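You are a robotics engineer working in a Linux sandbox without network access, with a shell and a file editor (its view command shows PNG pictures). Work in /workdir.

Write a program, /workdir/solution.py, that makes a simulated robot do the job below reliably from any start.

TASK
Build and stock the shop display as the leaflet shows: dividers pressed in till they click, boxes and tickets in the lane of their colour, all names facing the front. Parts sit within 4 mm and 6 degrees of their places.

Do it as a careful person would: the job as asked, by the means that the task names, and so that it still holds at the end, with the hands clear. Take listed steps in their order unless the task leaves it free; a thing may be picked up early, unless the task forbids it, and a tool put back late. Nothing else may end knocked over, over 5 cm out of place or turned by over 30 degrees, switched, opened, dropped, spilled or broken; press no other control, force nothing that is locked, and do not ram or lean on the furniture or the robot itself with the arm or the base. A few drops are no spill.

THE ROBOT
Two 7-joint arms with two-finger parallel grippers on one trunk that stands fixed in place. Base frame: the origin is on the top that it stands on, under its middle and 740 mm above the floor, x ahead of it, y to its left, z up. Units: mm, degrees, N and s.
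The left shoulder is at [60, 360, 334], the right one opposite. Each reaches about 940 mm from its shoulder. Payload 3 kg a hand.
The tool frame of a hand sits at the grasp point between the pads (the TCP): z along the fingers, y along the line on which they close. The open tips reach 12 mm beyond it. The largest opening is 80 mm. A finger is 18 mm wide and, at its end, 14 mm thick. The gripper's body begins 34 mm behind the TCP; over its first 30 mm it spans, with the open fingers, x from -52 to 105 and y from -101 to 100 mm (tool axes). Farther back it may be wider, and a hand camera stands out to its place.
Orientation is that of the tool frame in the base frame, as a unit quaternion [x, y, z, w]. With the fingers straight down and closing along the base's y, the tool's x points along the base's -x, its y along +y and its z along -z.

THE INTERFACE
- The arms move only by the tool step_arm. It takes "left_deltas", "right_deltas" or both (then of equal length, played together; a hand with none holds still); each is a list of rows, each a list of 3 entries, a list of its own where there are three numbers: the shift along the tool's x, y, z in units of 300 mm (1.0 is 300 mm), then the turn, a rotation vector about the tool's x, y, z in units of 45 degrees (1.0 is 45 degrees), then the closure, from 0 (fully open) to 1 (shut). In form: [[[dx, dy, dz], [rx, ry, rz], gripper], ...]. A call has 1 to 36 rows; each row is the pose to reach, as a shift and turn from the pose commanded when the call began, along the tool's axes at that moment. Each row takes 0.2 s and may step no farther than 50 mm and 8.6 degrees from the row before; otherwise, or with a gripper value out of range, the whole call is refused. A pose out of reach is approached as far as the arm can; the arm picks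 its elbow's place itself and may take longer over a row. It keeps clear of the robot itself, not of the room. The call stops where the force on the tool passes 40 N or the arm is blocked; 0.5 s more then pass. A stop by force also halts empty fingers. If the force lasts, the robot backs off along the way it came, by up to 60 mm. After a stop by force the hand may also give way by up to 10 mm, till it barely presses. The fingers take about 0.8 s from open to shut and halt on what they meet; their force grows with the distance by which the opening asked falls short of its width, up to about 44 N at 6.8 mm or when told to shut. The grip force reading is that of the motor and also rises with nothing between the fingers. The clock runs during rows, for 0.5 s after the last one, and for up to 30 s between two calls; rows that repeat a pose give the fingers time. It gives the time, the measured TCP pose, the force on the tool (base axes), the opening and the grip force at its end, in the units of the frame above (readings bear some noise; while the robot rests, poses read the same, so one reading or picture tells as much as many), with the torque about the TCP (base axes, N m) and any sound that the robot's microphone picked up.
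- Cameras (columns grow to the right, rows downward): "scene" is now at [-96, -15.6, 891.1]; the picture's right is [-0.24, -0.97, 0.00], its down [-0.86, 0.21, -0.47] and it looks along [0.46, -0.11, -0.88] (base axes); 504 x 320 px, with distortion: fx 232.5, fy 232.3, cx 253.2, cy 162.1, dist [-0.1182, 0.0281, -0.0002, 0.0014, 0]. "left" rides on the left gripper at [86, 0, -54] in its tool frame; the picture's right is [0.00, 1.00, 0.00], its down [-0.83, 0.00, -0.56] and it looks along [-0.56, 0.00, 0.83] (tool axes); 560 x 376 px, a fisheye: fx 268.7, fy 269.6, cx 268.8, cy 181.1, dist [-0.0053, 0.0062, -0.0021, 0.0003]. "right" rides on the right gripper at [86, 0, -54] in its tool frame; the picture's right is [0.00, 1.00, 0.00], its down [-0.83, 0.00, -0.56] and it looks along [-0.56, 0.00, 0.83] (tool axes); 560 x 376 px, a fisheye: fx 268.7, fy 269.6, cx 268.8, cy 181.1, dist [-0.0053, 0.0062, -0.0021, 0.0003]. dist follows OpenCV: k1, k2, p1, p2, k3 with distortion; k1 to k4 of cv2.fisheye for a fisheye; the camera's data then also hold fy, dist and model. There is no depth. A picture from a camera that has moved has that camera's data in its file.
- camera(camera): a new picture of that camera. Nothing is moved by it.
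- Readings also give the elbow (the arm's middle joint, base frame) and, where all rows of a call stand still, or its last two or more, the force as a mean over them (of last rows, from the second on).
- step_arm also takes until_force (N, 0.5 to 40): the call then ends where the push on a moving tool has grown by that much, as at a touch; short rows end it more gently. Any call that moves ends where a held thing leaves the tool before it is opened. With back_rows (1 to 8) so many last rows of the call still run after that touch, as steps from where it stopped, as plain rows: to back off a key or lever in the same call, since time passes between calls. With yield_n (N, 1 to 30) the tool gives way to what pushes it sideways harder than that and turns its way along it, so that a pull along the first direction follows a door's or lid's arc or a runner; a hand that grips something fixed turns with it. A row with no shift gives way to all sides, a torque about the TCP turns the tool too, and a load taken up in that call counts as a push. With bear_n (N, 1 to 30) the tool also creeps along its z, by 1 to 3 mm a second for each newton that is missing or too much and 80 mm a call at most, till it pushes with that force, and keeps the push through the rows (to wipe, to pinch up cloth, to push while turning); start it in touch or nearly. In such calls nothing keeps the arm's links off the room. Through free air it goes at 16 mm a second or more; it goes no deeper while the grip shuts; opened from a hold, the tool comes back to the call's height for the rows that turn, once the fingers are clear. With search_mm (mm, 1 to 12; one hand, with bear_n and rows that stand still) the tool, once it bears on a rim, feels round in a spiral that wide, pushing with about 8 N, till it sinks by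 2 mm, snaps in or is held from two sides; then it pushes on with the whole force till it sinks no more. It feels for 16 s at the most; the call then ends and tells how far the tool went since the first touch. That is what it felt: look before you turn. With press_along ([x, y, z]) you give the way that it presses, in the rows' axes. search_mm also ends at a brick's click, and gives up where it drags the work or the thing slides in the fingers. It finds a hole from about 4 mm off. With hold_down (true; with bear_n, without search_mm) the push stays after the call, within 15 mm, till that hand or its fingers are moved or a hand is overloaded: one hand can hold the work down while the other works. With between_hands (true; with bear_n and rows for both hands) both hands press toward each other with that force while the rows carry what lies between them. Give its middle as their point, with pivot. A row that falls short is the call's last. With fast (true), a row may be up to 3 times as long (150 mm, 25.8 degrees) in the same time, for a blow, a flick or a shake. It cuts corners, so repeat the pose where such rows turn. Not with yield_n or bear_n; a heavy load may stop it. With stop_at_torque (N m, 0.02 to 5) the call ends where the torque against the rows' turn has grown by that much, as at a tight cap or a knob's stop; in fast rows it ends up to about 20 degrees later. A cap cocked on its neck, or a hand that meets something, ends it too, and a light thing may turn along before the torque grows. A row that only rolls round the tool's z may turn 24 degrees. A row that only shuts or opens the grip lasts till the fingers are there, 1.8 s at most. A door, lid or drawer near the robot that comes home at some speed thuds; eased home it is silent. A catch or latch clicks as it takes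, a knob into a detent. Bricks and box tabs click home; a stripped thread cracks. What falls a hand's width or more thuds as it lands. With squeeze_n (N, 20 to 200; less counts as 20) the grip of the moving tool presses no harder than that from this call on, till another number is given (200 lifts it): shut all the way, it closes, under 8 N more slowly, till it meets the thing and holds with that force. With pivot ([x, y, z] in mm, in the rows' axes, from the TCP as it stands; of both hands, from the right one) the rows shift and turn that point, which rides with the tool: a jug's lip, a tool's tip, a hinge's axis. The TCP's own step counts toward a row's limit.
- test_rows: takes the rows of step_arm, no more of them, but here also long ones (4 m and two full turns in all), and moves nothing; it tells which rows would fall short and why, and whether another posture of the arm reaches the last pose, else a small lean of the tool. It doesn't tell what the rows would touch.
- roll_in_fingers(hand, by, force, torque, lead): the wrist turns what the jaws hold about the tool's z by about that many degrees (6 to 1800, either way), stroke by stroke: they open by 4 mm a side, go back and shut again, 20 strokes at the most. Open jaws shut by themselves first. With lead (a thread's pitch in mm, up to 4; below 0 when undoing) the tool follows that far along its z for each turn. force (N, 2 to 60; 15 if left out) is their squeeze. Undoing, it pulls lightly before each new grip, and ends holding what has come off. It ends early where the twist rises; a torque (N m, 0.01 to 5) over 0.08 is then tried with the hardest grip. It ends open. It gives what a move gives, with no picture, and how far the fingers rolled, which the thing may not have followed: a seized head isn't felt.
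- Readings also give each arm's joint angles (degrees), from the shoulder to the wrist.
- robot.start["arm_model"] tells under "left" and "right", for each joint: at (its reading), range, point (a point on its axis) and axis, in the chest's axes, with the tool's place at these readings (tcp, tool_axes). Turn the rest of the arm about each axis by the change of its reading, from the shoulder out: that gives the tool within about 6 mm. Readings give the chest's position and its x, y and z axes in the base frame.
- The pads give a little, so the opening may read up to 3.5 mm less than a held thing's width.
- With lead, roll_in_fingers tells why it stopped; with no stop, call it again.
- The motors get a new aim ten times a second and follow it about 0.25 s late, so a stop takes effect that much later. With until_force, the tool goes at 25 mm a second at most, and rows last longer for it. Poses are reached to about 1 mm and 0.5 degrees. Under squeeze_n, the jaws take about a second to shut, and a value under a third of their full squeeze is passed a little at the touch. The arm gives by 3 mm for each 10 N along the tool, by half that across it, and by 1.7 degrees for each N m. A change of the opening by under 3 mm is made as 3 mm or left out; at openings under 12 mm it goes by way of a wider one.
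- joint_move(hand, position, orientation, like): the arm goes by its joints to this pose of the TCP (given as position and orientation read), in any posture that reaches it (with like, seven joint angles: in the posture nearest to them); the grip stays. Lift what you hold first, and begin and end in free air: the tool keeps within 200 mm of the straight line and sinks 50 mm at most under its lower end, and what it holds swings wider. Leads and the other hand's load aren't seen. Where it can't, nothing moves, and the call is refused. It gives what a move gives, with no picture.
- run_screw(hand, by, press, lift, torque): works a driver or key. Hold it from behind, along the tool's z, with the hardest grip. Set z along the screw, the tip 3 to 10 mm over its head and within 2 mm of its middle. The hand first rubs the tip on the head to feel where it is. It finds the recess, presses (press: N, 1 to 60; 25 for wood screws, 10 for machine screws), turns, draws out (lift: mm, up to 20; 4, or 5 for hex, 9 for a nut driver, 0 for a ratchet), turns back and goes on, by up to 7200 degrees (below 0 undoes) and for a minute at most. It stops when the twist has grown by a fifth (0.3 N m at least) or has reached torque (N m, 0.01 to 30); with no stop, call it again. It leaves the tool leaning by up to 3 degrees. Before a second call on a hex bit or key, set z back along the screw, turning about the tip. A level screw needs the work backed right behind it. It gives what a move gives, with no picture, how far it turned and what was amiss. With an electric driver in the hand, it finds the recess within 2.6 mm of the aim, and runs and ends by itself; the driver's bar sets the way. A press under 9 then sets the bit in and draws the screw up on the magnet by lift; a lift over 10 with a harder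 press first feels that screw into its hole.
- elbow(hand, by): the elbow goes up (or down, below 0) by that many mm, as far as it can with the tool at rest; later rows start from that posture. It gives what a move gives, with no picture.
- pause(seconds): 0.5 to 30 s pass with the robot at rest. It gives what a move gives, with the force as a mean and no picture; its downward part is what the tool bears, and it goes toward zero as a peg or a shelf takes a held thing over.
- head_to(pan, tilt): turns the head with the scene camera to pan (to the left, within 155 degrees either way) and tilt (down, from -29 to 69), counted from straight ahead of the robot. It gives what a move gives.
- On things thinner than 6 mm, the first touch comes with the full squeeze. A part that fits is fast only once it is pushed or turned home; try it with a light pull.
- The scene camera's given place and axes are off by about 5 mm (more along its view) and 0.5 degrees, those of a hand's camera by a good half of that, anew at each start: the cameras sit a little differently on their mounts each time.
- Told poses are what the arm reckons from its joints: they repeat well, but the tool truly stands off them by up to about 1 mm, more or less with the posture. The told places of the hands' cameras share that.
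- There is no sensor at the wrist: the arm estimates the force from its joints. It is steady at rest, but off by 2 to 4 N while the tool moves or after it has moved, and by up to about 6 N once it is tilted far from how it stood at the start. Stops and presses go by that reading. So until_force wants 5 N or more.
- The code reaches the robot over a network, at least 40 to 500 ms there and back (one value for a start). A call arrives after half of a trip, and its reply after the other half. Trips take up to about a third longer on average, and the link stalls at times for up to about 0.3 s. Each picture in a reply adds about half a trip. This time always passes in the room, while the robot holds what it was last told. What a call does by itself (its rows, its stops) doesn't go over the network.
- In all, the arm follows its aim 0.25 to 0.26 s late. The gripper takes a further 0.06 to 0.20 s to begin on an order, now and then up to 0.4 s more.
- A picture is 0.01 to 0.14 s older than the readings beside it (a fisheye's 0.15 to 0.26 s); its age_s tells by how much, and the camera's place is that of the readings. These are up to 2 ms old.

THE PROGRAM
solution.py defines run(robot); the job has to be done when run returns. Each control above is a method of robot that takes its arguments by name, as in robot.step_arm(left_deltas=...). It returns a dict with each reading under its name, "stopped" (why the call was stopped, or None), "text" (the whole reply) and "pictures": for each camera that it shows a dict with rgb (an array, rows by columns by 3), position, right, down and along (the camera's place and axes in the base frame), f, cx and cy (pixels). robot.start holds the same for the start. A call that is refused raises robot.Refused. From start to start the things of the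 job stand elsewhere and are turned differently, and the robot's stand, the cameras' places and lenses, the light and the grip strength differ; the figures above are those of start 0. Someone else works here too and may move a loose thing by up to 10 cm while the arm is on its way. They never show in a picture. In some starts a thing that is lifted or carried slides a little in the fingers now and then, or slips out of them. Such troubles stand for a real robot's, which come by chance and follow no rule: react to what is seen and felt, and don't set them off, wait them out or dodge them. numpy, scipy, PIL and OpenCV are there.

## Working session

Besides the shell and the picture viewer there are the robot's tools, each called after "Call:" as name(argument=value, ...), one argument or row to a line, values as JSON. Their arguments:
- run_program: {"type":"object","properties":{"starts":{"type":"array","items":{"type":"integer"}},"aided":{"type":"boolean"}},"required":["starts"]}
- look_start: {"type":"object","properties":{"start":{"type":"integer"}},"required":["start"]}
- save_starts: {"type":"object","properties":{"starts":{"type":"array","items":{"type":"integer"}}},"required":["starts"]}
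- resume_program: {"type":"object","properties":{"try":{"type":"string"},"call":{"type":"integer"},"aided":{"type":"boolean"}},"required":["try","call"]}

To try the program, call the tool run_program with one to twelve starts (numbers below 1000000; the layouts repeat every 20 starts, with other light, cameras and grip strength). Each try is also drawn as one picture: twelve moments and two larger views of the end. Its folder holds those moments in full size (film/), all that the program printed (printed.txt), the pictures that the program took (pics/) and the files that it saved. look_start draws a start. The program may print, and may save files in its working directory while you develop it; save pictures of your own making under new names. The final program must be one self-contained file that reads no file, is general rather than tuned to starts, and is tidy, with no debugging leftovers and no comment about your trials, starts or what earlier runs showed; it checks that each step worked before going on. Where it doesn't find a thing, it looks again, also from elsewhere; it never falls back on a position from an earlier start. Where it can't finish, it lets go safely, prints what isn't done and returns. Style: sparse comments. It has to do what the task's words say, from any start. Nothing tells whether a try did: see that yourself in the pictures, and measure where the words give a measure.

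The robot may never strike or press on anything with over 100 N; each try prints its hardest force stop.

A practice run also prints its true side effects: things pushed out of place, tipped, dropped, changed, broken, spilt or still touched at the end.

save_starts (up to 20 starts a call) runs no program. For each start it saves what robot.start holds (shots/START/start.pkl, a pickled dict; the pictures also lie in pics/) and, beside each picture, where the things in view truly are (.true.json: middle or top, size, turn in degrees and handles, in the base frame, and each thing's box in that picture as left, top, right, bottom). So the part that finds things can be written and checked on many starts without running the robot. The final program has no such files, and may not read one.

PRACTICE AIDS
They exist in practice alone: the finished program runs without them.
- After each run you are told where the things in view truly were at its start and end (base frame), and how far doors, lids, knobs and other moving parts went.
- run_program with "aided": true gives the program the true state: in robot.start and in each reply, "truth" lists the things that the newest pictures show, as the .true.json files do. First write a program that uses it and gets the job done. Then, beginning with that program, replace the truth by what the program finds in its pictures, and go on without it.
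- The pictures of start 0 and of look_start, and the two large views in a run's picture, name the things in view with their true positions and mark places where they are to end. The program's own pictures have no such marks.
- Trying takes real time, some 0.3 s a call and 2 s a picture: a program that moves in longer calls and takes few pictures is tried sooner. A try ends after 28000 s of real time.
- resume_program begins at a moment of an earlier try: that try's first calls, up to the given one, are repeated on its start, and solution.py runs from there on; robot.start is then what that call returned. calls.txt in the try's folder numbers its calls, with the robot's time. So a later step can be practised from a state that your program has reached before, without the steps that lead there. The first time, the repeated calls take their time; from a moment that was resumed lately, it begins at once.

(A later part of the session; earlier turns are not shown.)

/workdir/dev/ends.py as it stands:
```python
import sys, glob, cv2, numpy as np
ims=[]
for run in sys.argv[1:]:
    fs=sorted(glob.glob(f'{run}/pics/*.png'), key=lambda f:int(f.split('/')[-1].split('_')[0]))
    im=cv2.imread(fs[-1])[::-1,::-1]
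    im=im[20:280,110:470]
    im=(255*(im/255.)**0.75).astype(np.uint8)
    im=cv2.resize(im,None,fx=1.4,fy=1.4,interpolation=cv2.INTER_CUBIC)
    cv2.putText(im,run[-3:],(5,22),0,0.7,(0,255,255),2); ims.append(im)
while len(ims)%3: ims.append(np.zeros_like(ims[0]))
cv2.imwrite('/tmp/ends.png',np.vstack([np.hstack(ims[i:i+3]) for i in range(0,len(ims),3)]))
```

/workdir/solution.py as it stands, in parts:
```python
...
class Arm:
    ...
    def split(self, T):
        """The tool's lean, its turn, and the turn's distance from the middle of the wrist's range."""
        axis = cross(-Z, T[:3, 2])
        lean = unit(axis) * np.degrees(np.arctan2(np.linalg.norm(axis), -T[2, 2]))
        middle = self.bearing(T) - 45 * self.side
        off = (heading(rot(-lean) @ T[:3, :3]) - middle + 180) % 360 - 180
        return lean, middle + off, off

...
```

Call:
run_program(
  starts=[300,301,302,303,304,305,306,307,308,309],
)

```text
start 300: the program ran to its end; ended at 1209 s after 640 calls; force stops 0; side effects: none; picture: runs/075_start300/film.png
truly, at the start (base frame, mm): front rail middle [374.0, -271.0, 26.0], turned 94.0 degrees; back panel middle [410.0, -310.0, 85.0], turned -90.0 degrees; teal floss box middle [288.0, 300.0, 45.0], turned -84.0 degrees; teal floss box middle [388.0, 130.0, 45.0], turned -100.0 degrees; teal price ticket middle [203.0, 220.0, 28.0], turned -90.0 degrees; orange plaster box middle [288.0, 215.0, 45.0], turned -20.0 degrees; orange plaster box middle [388.0, 300.0, 45.0], turned -90.0 degrees; orange price ticket middle [203.0, 140.0, 28.0], turned -90.0 degrees; purple cotton bud box middle [288.0, 130.0, 45.0], turned -98.0 degrees; purple cotton bud box middle [388.0, 215.0, 45.0], turned -76.0 degrees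; purple price ticket middle [203.0, 300.0, 28.0], turned -90.0 degrees; lane divider middle [233.0, -225.0, 42.0], turned -90.0 degrees; lane divider middle [233.0, -281.0, 42.0], turned -90.0 degrees; lane divider middle [233.0, -337.0, 42.0], turned -90.0 degrees; lane divider middle [233.0, -393.0, 42.0], turned -90.0 degrees; display leaflet middle [564.0, 281.0, 133.0], turned -89.0 degrees
truly, at the end (base frame, mm): front rail middle [257.0, -40.0, 35.0], turned -90.0 degrees; back panel middle [345.0, -39.0, 94.0], turned -90.0 degrees; teal floss box middle [323.0, 15.0, 90.0], turned -90.0 degrees; teal floss box middle [281.0, 14.0, 66.0], turned -91.0 degrees; teal price ticket middle [257.0, 14.0, 41.0], turned -90.0 degrees; orange plaster box middle [281.0, -39.0, 66.0], turned -90.0 degrees; orange plaster box middle [323.0, -40.0, 90.0], turned -90.0 degrees; orange price ticket middle [257.0, -40.0, 41.0], turned -90.0 degrees; purple cotton bud box middle [281.0, -93.0, 66.0], turned -90.0 degrees; purple cotton bud box middle [323.0, -94.0, 90.0], turned -91.0 degrees; purple price ticket middle [257.0, -94.0, 41.0], turned -90.0 degrees; lane divider middle [303.0, 41.0, 51.0], turned -90.0 degrees; lane divider middle [303.0, -13.0, 51.0], turned -90.0 degrees; lane divider middle [303.0, -67.0, 51.0], turned -90.0 degrees; lane divider middle [303.0, -121.0, 51.0], turned -90.0 degrees
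Trouble with the teal ticket: stopped in row 3 (right hand): the held thing left the tool.
The display is built and stocked.

start 301: the program ran to its end; ended at 1204 s after 676 calls; force stops 0; side effects: none; picture: runs/075_start301/film.png
truly, at the start (base frame, mm): front rail middle [324.0, -368.0, 26.0], turned 103.0 degrees; back panel middle [410.0, -260.0, 85.0], turned -90.0 degrees; teal floss box middle [288.0, 350.0, 45.0], turned -84.0 degrees; teal floss box middle [388.0, 180.0, 45.0], turned -100.0 degrees; teal price ticket middle [203.0, 270.0, 28.0], turned -90.0 degrees; orange plaster box middle [288.0, 265.0, 45.0], turned -20.0 degrees; orange plaster box middle [388.0, 350.0, 45.0], turned -90.0 degrees; orange price ticket middle [203.0, 190.0, 28.0], turned -90.0 degrees; purple cotton bud box middle [288.0, 180.0, 45.0], turned -98.0 degrees; purple cotton bud box middle [388.0, 265.0, 45.0], turned -76.0 degrees; purple price ticket middle [203.0, 350.0, 28.0], turned -90.0 degrees; lane divider middle [233.0, -175.0, 42.0], turned -90.0 degrees; lane divider middle [233.0, -231.0, 42.0], turned -90.0 degrees; lane divider middle [233.0, -287.0, 42.0], turned -90.0 degrees; lane divider middle [233.0, -343.0, 42.0], turned -90.0 degrees; display leaflet middle [570.0, 303.0, 133.0], turned -91.0 degrees
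truly, at the end (base frame, mm): front rail middle [258.0, 10.0, 35.0], turned -90.0 degrees; back panel middle [346.0, 10.0, 94.0], turned -90.0 degrees; teal floss box middle [324.0, 65.0, 90.0], turned -90.0 degrees; teal floss box middle [281.0, 62.0, 66.0], turned -90.0 degrees; teal price ticket middle [258.0, 64.0, 41.0], turned -90.0 degrees; orange plaster box middle [281.0, 11.0, 66.0], turned -90.0 degrees; orange plaster box middle [325.0, 9.0, 90.0], turned -91.0 degrees; orange price ticket middle [258.0, 11.0, 41.0], turned -90.0 degrees; purple cotton bud box middle [281.0, -44.0, 66.0], turned -91.0 degrees; purple cotton bud box middle [324.0, -45.0, 90.0], turned -91.0 degrees; purple price ticket middle [258.0, -43.0, 41.0], turned -90.0 degrees; lane divider middle [303.0, 91.0, 51.0], turned -90.0 degrees; lane divider middle [303.0, 37.0, 51.0], turned -90.0 degrees; lane divider middle [303.0, -17.0, 51.0], turned -90.0 degrees; lane divider middle [303.0, -71.0, 51.0], turned -90.0 degrees
Trouble with the teal box: stopped in row 4 (right hand): the held thing left the tool.
The display is built and stocked.

start 302: the program ran to its end; ended at 1304 s after 625 calls; force stops 0; side effects: none; picture: runs/075_start302/film.png
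truly, at the start (base frame, mm): front rail middle [466.0, -70.0, 11.0], turned -76.0 degrees; back panel middle [410.0, -310.0, 85.0], turned -90.0 degrees; teal floss box middle [288.0, 300.0, 45.0], turned -84.0 degrees; teal floss box middle [388.0, 130.0, 45.0], turned -100.0 degrees; teal price ticket middle [203.0, 220.0, 28.0], turned -90.0 degrees; orange plaster box middle [288.0, 215.0, 45.0], turned -20.0 degrees; orange plaster box middle [388.0, 300.0, 45.0], turned -90.0 degrees; orange price ticket middle [203.0, 140.0, 28.0], turned -90.0 degrees; purple cotton bud box middle [291.0, 154.0, 45.0], turned 110.0 degrees; purple cotton bud box middle [407.0, 209.0, 45.0], turned 73.0 degrees; purple price ticket middle [203.0, 300.0, 28.0], turned -90.0 degrees; lane divider middle [233.0, -225.0, 42.0], turned -90.0 degrees; lane divider middle [233.0, -281.0, 42.0], turned -90.0 degrees; lane divider middle [233.0, -337.0, 42.0], turned -90.0 degrees; lane divider middle [233.0, -393.0, 42.0], turned -90.0 degrees; display leaflet middle [567.0, 263.0, 133.0], turned -92.0 degrees
truly, at the end (base frame, mm): front rail middle [257.0, -40.0, 35.0], turned -90.0 degrees; back panel middle [344.0, -40.0, 94.0], turned -90.0 degrees; teal floss box middle [322.0, 13.0, 90.0], turned -90.0 degrees; teal floss box middle [280.0, 13.0, 66.0], turned -90.0 degrees; teal price ticket middle [257.0, 14.0, 41.0], turned -90.0 degrees; orange plaster box middle [279.0, -39.0, 66.0], turned -90.0 degrees; orange plaster box middle [323.0, -40.0, 90.0], turned -90.0 degrees; orange price ticket middle [257.0, -40.0, 41.0], turned -90.0 degrees; purple cotton bud box middle [279.0, -93.0, 66.0], turned -90.0 degrees; purple cotton bud box middle [324.0, -94.0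, 90.0], turned -90.0 degrees; purple price ticket middle [256.0, -94.0, 41.0], turned -90.0 degrees; lane divider middle [302.0, 41.0, 51.0], turned -90.0 degrees; lane divider middle [302.0, -13.0, 51.0], turned -90.0 degrees; lane divider middle [302.0, -67.0, 51.0], turned -90.0 degrees; lane divider middle [302.0, -121.0, 51.0], turned -90.0 degrees
Trouble with the rail: the rail is not where it was.
The display is built and stocked.

start 303: the program ran to its end; ended at 996 s after 595 calls; force stops 0; side effects: none; picture: runs/075_start303/film.png
truly, at the start (base frame, mm): front rail middle [399.0, -146.0, 26.0], turned 93.0 degrees; back panel middle [411.0, -360.0, 85.0], turned -90.0 degrees; teal floss box middle [288.0, 250.0, 45.0], turned -84.0 degrees; teal floss box middle [388.0, 80.0, 45.0], turned -100.0 degrees; teal price ticket middle [203.0, 170.0, 28.0], turned -90.0 degrees; orange plaster box middle [288.0, 165.0, 45.0], turned -20.0 degrees; orange plaster box middle [388.0, 250.0, 45.0], turned -90.0 degrees; orange price ticket middle [203.0, 90.0, 28.0], turned -90.0 degrees; purple cotton bud box middle [288.0, 80.0, 45.0], turned -98.0 degrees; purple cotton bud box middle [408.0, 177.0, 45.0], turned 172.0 degrees; purple price ticket middle [203.0, 250.0, 28.0], turned -90.0 degrees; lane divider middle [233.0, -275.0, 42.0], turned -90.0 degrees; lane divider middle [233.0, -331.0, 42.0], turned -90.0 degrees; lane divider middle [233.0, -387.0, 42.0], turned -90.0 degrees; lane divider middle [233.0, -443.0, 42.0], turned -90.0 degrees; display leaflet middle [562.0, 252.0, 133.0], turned -89.0 degrees
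truly, at the end (base frame, mm): front rail middle [257.0, -90.0, 35.0], turned -90.0 degrees; back panel middle [345.0, -90.0, 94.0], turned -90.0 degrees; teal floss box middle [324.0, -36.0, 90.0], turned -90.0 degrees; teal floss box middle [281.0, -36.0, 66.0], turned -90.0 degrees; teal price ticket middle [257.0, -35.0, 41.0], turned -90.0 degrees; orange plaster box middle [280.0, -90.0, 66.0], turned -90.0 degrees; orange plaster box middle [324.0, -90.0, 90.0], turned -90.0 degrees; orange price ticket middle [257.0, -89.0, 41.0], turned -90.0 degrees; purple cotton bud box middle [280.0, -142.0, 66.0], turned -90.0 degrees; purple cotton bud box middle [324.0, -143.0, 90.0], turned -90.0 degrees; purple price ticket middle [257.0, -143.0, 41.0], turned -90.0 degrees; lane divider middle [303.0, -9.0, 51.0], turned -90.0 degrees; lane divider middle [303.0, -117.0, 51.0], turned -90.0 degrees; lane divider middle [303.0, -171.0, 51.0], turned -90.0 degrees; lane divider middle [303.0, -63.0, 51.0], turned -90.0 degrees; display base middle [303.0, -90.0, 34.0], turned -90.0 degrees
Trouble with the divider: stopped in row 4 (right hand): the held thing left the tool.
The display is built and stocked.

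start 304: the program ran to its end; ended at 1909 s after 1021 calls; force stops 0; side effects: none; picture: runs/075_start304/film.png
truly, at the start (base frame, mm): front rail middle [434.0, -260.0, 26.0], turned -96.0 degrees; back panel middle [460.0, -260.0, 85.0], turned -90.0 degrees; teal floss box middle [338.0, 350.0, 45.0], turned -84.0 degrees; teal floss box middle [438.0, 180.0, 45.0], turned -100.0 degrees; teal price ticket middle [253.0, 270.0, 28.0], turned -90.0 degrees; orange plaster box middle [338.0, 265.0, 45.0], turned -20.0 degrees; orange plaster box middle [455.0, 331.0, 45.0], turned 96.0 degrees; orange price ticket middle [253.0, 190.0, 28.0], turned -90.0 degrees; purple cotton bud box middle [338.0, 180.0, 45.0], turned -98.0 degrees; purple cotton bud box middle [438.0, 265.0, 45.0], turned -76.0 degrees; purple price ticket middle [253.0, 350.0, 28.0], turned -90.0 degrees; lane divider middle [283.0, -175.0, 42.0], turned -90.0 degrees; lane divider middle [283.0, -231.0, 42.0], turned -90.0 degrees; lane divider middle [283.0, -287.0, 42.0], turned -90.0 degrees; lane divider middle [283.0, -343.0, 42.0], turned -90.0 degrees; display leaflet middle [623.0, 340.0, 133.0], turned -90.0 degrees
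truly, at the end (base frame, mm): front rail middle [307.0, 10.0, 35.0], turned -90.0 degrees; back panel middle [394.0, 9.0, 94.0], turned -90.0 degrees; teal floss box middle [374.0, 65.0, 90.0], turned -90.0 degrees; teal floss box middle [329.0, 64.0, 66.0], turned -90.0 degrees; teal price ticket middle [307.0, 64.0, 41.0], turned -90.0 degrees; orange plaster box middle [329.0, 11.0, 66.0], turned -90.0 degrees; orange plaster box middle [374.0, 10.0, 90.0], turned -90.0 degrees; orange price ticket middle [307.0, 10.0, 41.0], turned -90.0 degrees; purple cotton bud box middle [330.0, -44.0, 66.0], turned -89.0 degrees; purple cotton bud box middle [373.0, -44.0, 90.0], turned -90.0 degrees; purple price ticket middle [308.0, -44.0, 41.0], turned -90.0 degrees; lane divider middle [353.0, 91.0, 51.0], turned -90.0 degrees; lane divider middle [353.0, 37.0, 51.0], turned -90.0 degrees; lane divider middle [353.0, -17.0, 51.0], turned -90.0 degrees; lane divider middle [353.0, -71.0, 51.0], turned -90.0 degrees
Trouble with the teal ticket: stopped in row 4 (right hand): the held thing left the tool.
Trouble with the purple ticket: stopped in row 9 (right hand): the held thing left the tool.
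Trouble with the teal ticket: stopped in row 27 (left hand): the held thing left the tool.
Trouble with the teal ticket: the teal ticket does not go in.
Trouble with the teal ticket: stopped in row 21 (right hand): the held thing left the tool.
Trouble with the teal ticket: the teal ticket is the other way round.
The display is built and stocked.

start 305: the program ran to its end; ended at 1147 s after 592 calls; force stops 0; side effects: none; picture: runs/075_start305/film.png
truly, at the start (base frame, mm): front rail middle [376.0, -248.0, 26.0], turned -82.0 degrees; back panel middle [411.0, -310.0, 85.0], turned -90.0 degrees; teal floss box middle [288.0, 300.0, 45.0], turned -84.0 degrees; teal floss box middle [368.0, 143.0, 45.0], turned -80.0 degrees; teal price ticket middle [203.0, 220.0, 28.0], turned -90.0 degrees; orange plaster box middle [288.0, 215.0, 45.0], turned -20.0 degrees; orange plaster box middle [388.0, 300.0, 45.0], turned -90.0 degrees; orange price ticket middle [203.0, 140.0, 28.0], turned -90.0 degrees; purple cotton bud box middle [288.0, 130.0, 45.0], turned -98.0 degrees; purple cotton bud box middle [388.0, 215.0, 45.0], turned -76.0 degrees; purple price ticket middle [203.0, 300.0, 28.0], turned -90.0 degrees; lane divider middle [233.0, -225.0, 42.0], turned -90.0 degrees; lane divider middle [233.0, -281.0, 42.0], turned -90.0 degrees; lane divider middle [233.0, -337.0, 42.0], turned -90.0 degrees; lane divider middle [233.0, -393.0, 42.0], turned -90.0 degrees; display leaflet middle [559.0, 288.0, 133.0], turned -89.0 degrees
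truly, at the end (base frame, mm): front rail middle [259.0, -38.0, 35.0], turned -91.0 degrees; back panel middle [346.0, -40.0, 94.0], turned -91.0 degrees; teal floss box middle [325.0, 15.0, 90.0], turned -91.0 degrees; teal floss box middle [282.0, 14.0, 66.0], turned -91.0 degrees; teal price ticket middle [259.0, 16.0, 41.0], turned -91.0 degrees; orange plaster box middle [282.0, -38.0, 66.0], turned -91.0 degrees; orange plaster box middle [325.0, -39.0, 90.0], turned -91.0 degrees; orange price ticket middle [258.0, -38.0, 41.0], turned -91.0 degrees; purple cotton bud box middle [281.0, -92.0, 66.0], turned -91.0 degrees; purple cotton bud box middle [324.0, -92.0, 90.0], turned -91.0 degrees; purple price ticket middle [257.0, -92.0, 41.0], turned -91.0 degrees; lane divider middle [305.0, 42.0, 51.0], turned -91.0 degrees; lane divider middle [304.0, -12.0, 51.0], turned -91.0 degrees; lane divider middle [304.0, -66.0, 51.0], turned -91.0 degrees; lane divider middle [303.0, -120.0, 51.0], turned -91.0 degrees
The display is built and stocked.

start 306: the program ran to its end; ended at 942 s after 572 calls; force stops 0; side effects: none; picture: runs/075_start306/film.png
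truly, at the start (base frame, mm): front rail middle [390.0, -360.0, 26.0], turned -90.0 degrees; back panel middle [460.0, -360.0, 85.0], turned -90.0 degrees; teal floss box middle [338.0, 250.0, 45.0], turned -84.0 degrees; teal floss box middle [438.0, 80.0, 45.0], turned -100.0 degrees; teal price ticket middle [253.0, 170.0, 28.0], turned -90.0 degrees; orange plaster box middle [348.0, 154.0, 45.0], turned -66.0 degrees; orange plaster box middle [457.0, 241.0, 45.0], turned -95.0 degrees; orange price ticket middle [253.0, 90.0, 28.0], turned -90.0 degrees; purple cotton bud box middle [338.0, 80.0, 45.0], turned -98.0 degrees; purple cotton bud box middle [438.0, 165.0, 45.0], turned -76.0 degrees; purple price ticket middle [253.0, 250.0, 28.0], turned -90.0 degrees; lane divider middle [283.0, -275.0, 42.0], turned -90.0 degrees; lane divider middle [283.0, -331.0, 42.0], turned -90.0 degrees; lane divider middle [283.0, -387.0, 42.0], turned -90.0 degrees; lane divider middle [283.0, -443.0, 42.0], turned -90.0 degrees; display leaflet middle [608.0, 233.0, 133.0], turned -90.0 degrees
truly, at the end (base frame, mm): front rail middle [307.0, -90.0, 35.0], turned -90.0 degrees; back panel middle [394.0, -90.0, 94.0], turned -90.0 degrees; teal floss box middle [372.0, -36.0, 90.0], turned -90.0 degrees; teal floss box middle [329.0, -37.0, 66.0], turned -91.0 degrees; teal price ticket middle [307.0, -36.0, 41.0], turned -90.0 degrees; orange plaster box middle [329.0, -89.0, 66.0], turned -90.0 degrees; orange plaster box middle [372.0, -91.0, 90.0], turned -91.0 degrees; orange price ticket middle [307.0, -90.0, 41.0], turned -90.0 degrees; purple cotton bud box middle [328.0, -143.0, 66.0], turned -90.0 degrees; purple cotton bud box middle [373.0,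 -144.0, 90.0], turned -91.0 degrees; purple price ticket middle [306.0, -144.0, 41.0], turned -90.0 degrees; lane divider middle [353.0, -9.0, 51.0], turned -90.0 degrees; lane divider middle [352.0, -63.0, 51.0], turned -90.0 degrees; lane divider middle [352.0, -117.0, 51.0], turned -90.0 degrees; lane divider middle [352.0, -171.0, 51.0], turned -90.0 degrees; display base middle [352.0, -90.0, 34.0], turned -90.0 degrees
Trouble with the orange box: stopped in row 3 (left hand): the held thing left the tool.
Trouble with the orange box: stopped in row 4 (right hand): the held thing left the tool.
The display is built and stocked.

start 307: the program ran to its end; ended at 1239 s after 705 calls; force stops 0; side effects: none; picture: runs/075_start307/film.png
truly, at the start (base frame, mm): front rail middle [340.0, -410.0, 26.0], turned -90.0 degrees; back panel middle [410.0, -410.0, 85.0], turned -90.0 degrees; teal floss box middle [288.0, 200.0, 45.0], turned -84.0 degrees; teal floss box middle [388.0, 30.0, 45.0], turned -100.0 degrees; teal price ticket middle [203.0, 120.0, 28.0], turned -90.0 degrees; orange plaster box middle [288.0, 115.0, 45.0], turned -20.0 degrees; orange plaster box middle [394.0, 216.0, 45.0], turned -131.0 degrees; orange price ticket middle [203.0, 40.0, 28.0], turned -90.0 degrees; purple cotton bud box middle [288.0, 30.0, 45.0], turned -98.0 degrees; purple cotton bud box middle [388.0, 115.0, 45.0], turned -76.0 degrees; purple price ticket middle [203.0, 200.0, 28.0], turned -90.0 degrees; lane divider middle [233.0, -325.0, 42.0], turned -90.0 degrees; lane divider middle [233.0, -381.0, 42.0], turned -90.0 degrees; lane divider middle [233.0, -437.0, 42.0], turned -90.0 degrees; lane divider middle [233.0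, -493.0, 42.0], turned -90.0 degrees; display leaflet middle [566.0, 143.0, 133.0], turned -88.0 degrees
truly, at the end (base frame, mm): front rail middle [258.0, -139.0, 35.0], turned -90.0 degrees; back panel middle [345.0, -140.0, 94.0], turned -90.0 degrees; teal floss box middle [325.0, -86.0, 90.0], turned -90.0 degrees; teal floss box middle [281.0, -86.0, 66.0], turned -90.0 degrees; teal price ticket middle [257.0, -85.0, 41.0], turned -90.0 degrees; orange plaster box middle [281.0, -140.0, 66.0], turned -90.0 degrees; orange plaster box middle [323.0, -139.0, 90.0], turned -90.0 degrees; orange price ticket middle [257.0, -139.0, 41.0], turned -90.0 degrees; purple cotton bud box middle [280.0, -193.0, 66.0], turned -90.0 degrees; purple cotton bud box middle [324.0, -194.0, 90.0], turned -90.0 degrees; purple price ticket middle [258.0, -193.0, 41.0], turned -90.0 degrees; lane divider middle [303.0, -59.0, 51.0], turned -90.0 degrees; lane divider middle [303.0, -167.0, 51.0], turned -90.0 degrees; lane divider middle [303.0, -221.0, 51.0], turned -90.0 degrees; lane divider middle [303.0, -113.0, 51.0], turned -90.0 degrees; display base middle [303.0, -140.0, 34.0], turned -90.0 degrees
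Trouble with the divider: stopped in row 3 (right hand): the held thing left the tool.
Trouble with the divider: stopped in row 4 (right hand): the held thing left the tool.
Trouble with the purple ticket: the left arm fell short.
The display is built and stocked.

start 308: the program ran to its end; ended at 1112 s after 550 calls; force stops 0; side effects: none; picture: runs/075_start308/film.png
truly, at the start (base frame, mm): front rail middle [390.0, -260.0, 26.0], turned -90.0 degrees; back panel middle [460.0, -260.0, 85.0], turned -90.0 degrees; teal floss box middle [338.0, 350.0, 45.0], turned -84.0 degrees; teal floss box middle [456.0, 178.0, 45.0], turned 110.0 degrees; teal price ticket middle [253.0, 270.0, 28.0], turned -90.0 degrees; orange plaster box middle [338.0, 265.0, 45.0], turned -20.0 degrees; orange plaster box middle [438.0, 350.0, 45.0], turned -90.0 degrees; orange price ticket middle [253.0, 190.0, 28.0], turned -90.0 degrees; purple cotton bud box middle [351.0, 182.0, 45.0], turned 176.0 degrees; purple cotton bud box middle [438.0, 265.0, 45.0], turned -76.0 degrees; purple price ticket middle [253.0, 350.0, 28.0], turned -90.0 degrees; lane divider middle [283.0, -175.0, 42.0], turned -90.0 degrees; lane divider middle [283.0, -231.0, 42.0], turned -90.0 degrees; lane divider middle [283.0, -287.0, 42.0], turned -90.0 degrees; lane divider middle [283.0, -343.0, 42.0], turned -90.0 degrees; display leaflet middle [615.0, 350.0, 133.0], turned -92.0 degrees
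truly, at the end (base frame, mm): front rail middle [308.0, 10.0, 35.0], turned -90.0 degrees; back panel middle [395.0, 10.0, 94.0], turned -90.0 degrees; teal floss box middle [330.0, 64.0, 66.0], turned -90.0 degrees; teal floss box middle [373.0, 65.0, 90.0], turned -90.0 degrees; teal price ticket middle [307.0, 64.0, 41.0], turned -90.0 degrees; orange plaster box middle [330.0, 10.0, 66.0], turned -91.0 degrees; orange plaster box middle [374.0, 10.0, 90.0], turned -90.0 degrees; orange price ticket middle [307.0, 10.0, 41.0], turned -90.0 degrees; purple cotton bud box middle [330.0, -44.0, 66.0], turned -90.0 degrees; purple cotton bud box middle [374.0, -44.0, 90.0], turned -90.0 degrees; purple price ticket middle [307.0, -45.0, 41.0], turned -90.0 degrees; lane divider middle [353.0, 91.0, 51.0], turned -90.0 degrees; lane divider middle [353.0, 37.0, 51.0], turned -90.0 degrees; lane divider middle [353.0, -17.0, 51.0], turned -90.0 degrees; lane divider middle [352.0, -71.0, 51.0], turned -90.0 degrees
The display is built and stocked.

start 309: the program ran to its end; ended at 1509 s after 760 calls; force stops 0; side effects: none; picture: runs/075_start309/film.png
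truly, at the start (base frame, mm): front rail middle [390.0, -260.0, 26.0], turned -90.0 degrees; back panel middle [460.0, -260.0, 85.0], turned -90.0 degrees; teal floss box middle [338.0, 350.0, 45.0], turned -84.0 degrees; teal floss box middle [438.0, 180.0, 45.0], turned -100.0 degrees; teal price ticket middle [253.0, 270.0, 28.0], turned -90.0 degrees; orange plaster box middle [337.0, 253.0, 45.0], turned -41.0 degrees; orange plaster box middle [438.0, 350.0, 45.0], turned -90.0 degrees; orange price ticket middle [253.0, 190.0, 28.0], turned -90.0 degrees; purple cotton bud box middle [338.0, 180.0, 45.0], turned -98.0 degrees; purple cotton bud box middle [438.0, 265.0, 45.0], turned -76.0 degrees; purple price ticket middle [253.0, 350.0, 28.0], turned -90.0 degrees; lane divider middle [283.0, -175.0, 42.0], turned -90.0 degrees; lane divider middle [283.0, -231.0, 42.0], turned -90.0 degrees; lane divider middle [283.0, -287.0, 42.0], turned -90.0 degrees; lane divider middle [283.0, -343.0, 42.0], turned -90.0 degrees; display leaflet middle [613.0, 334.0, 133.0], turned -89.0 degrees
truly, at the end (base frame, mm): front rail middle [308.0, 10.0, 35.0], turned -90.0 degrees; back panel middle [395.0, 10.0, 94.0], turned -90.0 degrees; teal floss box middle [373.0, 64.0, 90.0], turned -90.0 degrees; teal floss box middle [332.0, 63.0, 66.0], turned -90.0 degrees; teal price ticket middle [308.0, 63.0, 41.0], turned -90.0 degrees; orange plaster box middle [331.0, 11.0, 66.0], turned -90.0 degrees; orange plaster box middle [374.0, 10.0, 90.0], turned -91.0 degrees; orange price ticket middle [308.0, 10.0, 41.0], turned -90.0 degrees; purple cotton bud box middle [332.0, -45.0, 66.0], turned -90.0 degrees; purple cotton bud box middle [374.0, -44.0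, 90.0], turned -90.0 degrees; purple price ticket middle [308.0, -44.0, 41.0], turned -90.0 degrees; lane divider middle [353.0, 91.0, 51.0], turned -90.0 degrees; lane divider middle [353.0, 37.0, 51.0], turned -90.0 degrees; lane divider middle [353.0, -17.0, 51.0], turned -90.0 degrees; lane divider middle [353.0, -71.0, 51.0], turned -90.0 degrees
Trouble with the rail: the rail does not go in.
Trouble with the panel: stopped in row 4 (right hand): the held thing left the tool.
On inspection, the teal box does not sit right.
The display is built and stocked.
```

```bash
cd /workdir && python dev/ends.py runs/075_start30*
```

```text
(no output)
```

View /tmp/ends.png

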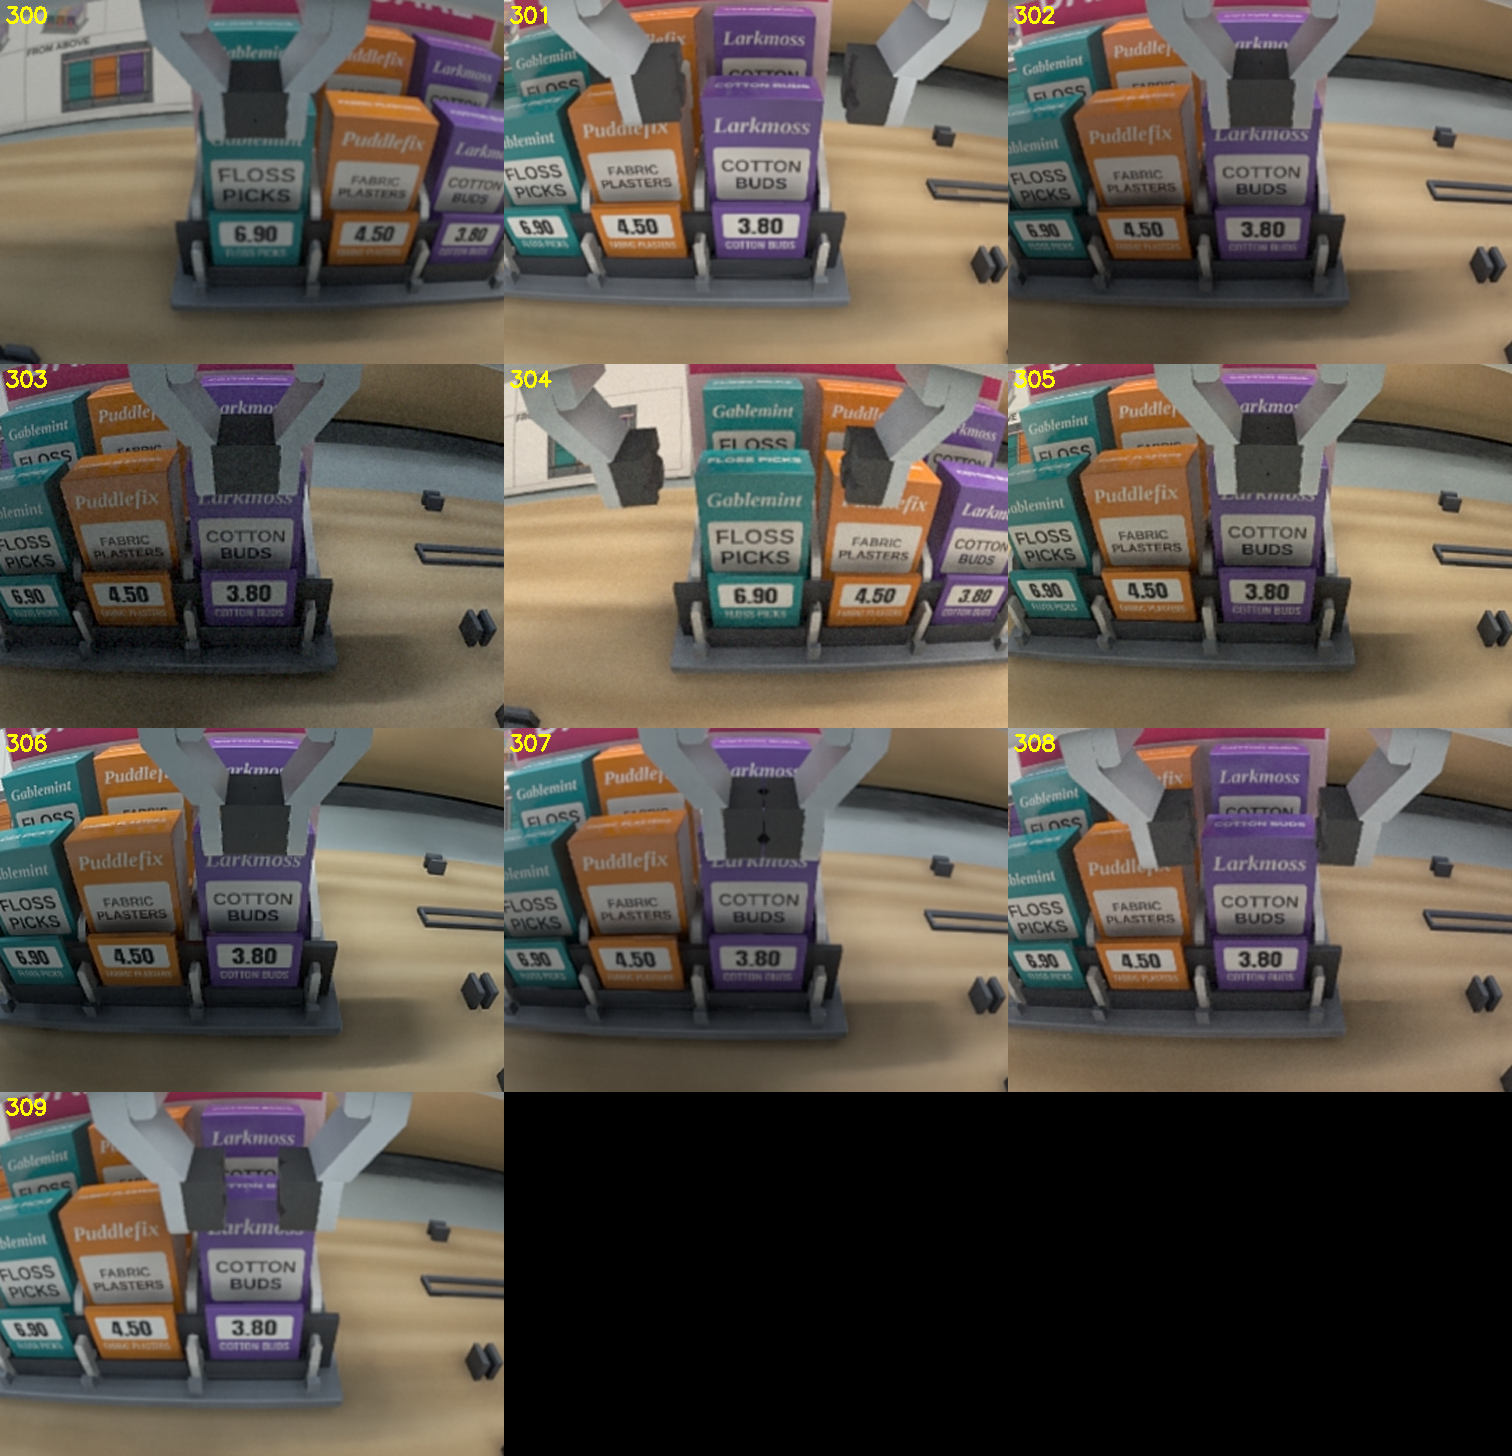

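```bash
cd /workdir && python - <<'P'
import cv2, numpy as np, glob
fs=sorted(glob.glob('runs/075_start309/pics/*.png'), key=lambda f:int(f.split('/')[-1].split('_')[0]))[-36:]
ims=[]
for f in fs:
    im=np.ascontiguousarray(cv2.resize((255*(cv2.imread(f)[::-1,::-1]/255.)**0.75).astype(np.uint8),None,fx=.5,fy=.5,interpolation=cv2.INTER_AREA))
    cv2.putText(im,f.split('/')[-1][:-4],(5,16),0,0.5,(0,255,255),1); ims.append(im)
cv2.imwrite('/tmp/v.png',np.vstack([np.hstack(ims[i:i+6]) for i in range(0,36,6)]))
P
for r in runs/075_start30*; do echo $r $(grep -c "left the tool" $r/printed.txt); done; cmp solution.py runs/075_start309/solution.py && echo same
```

```text
runs/075_start300 1
runs/075_start301 1
runs/075_start302 0
runs/075_start303 1
runs/075_start304 4
runs/075_start305 0
runs/075_start306 2
runs/075_start307 2
runs/075_start308 0
runs/075_start309 1
same
```

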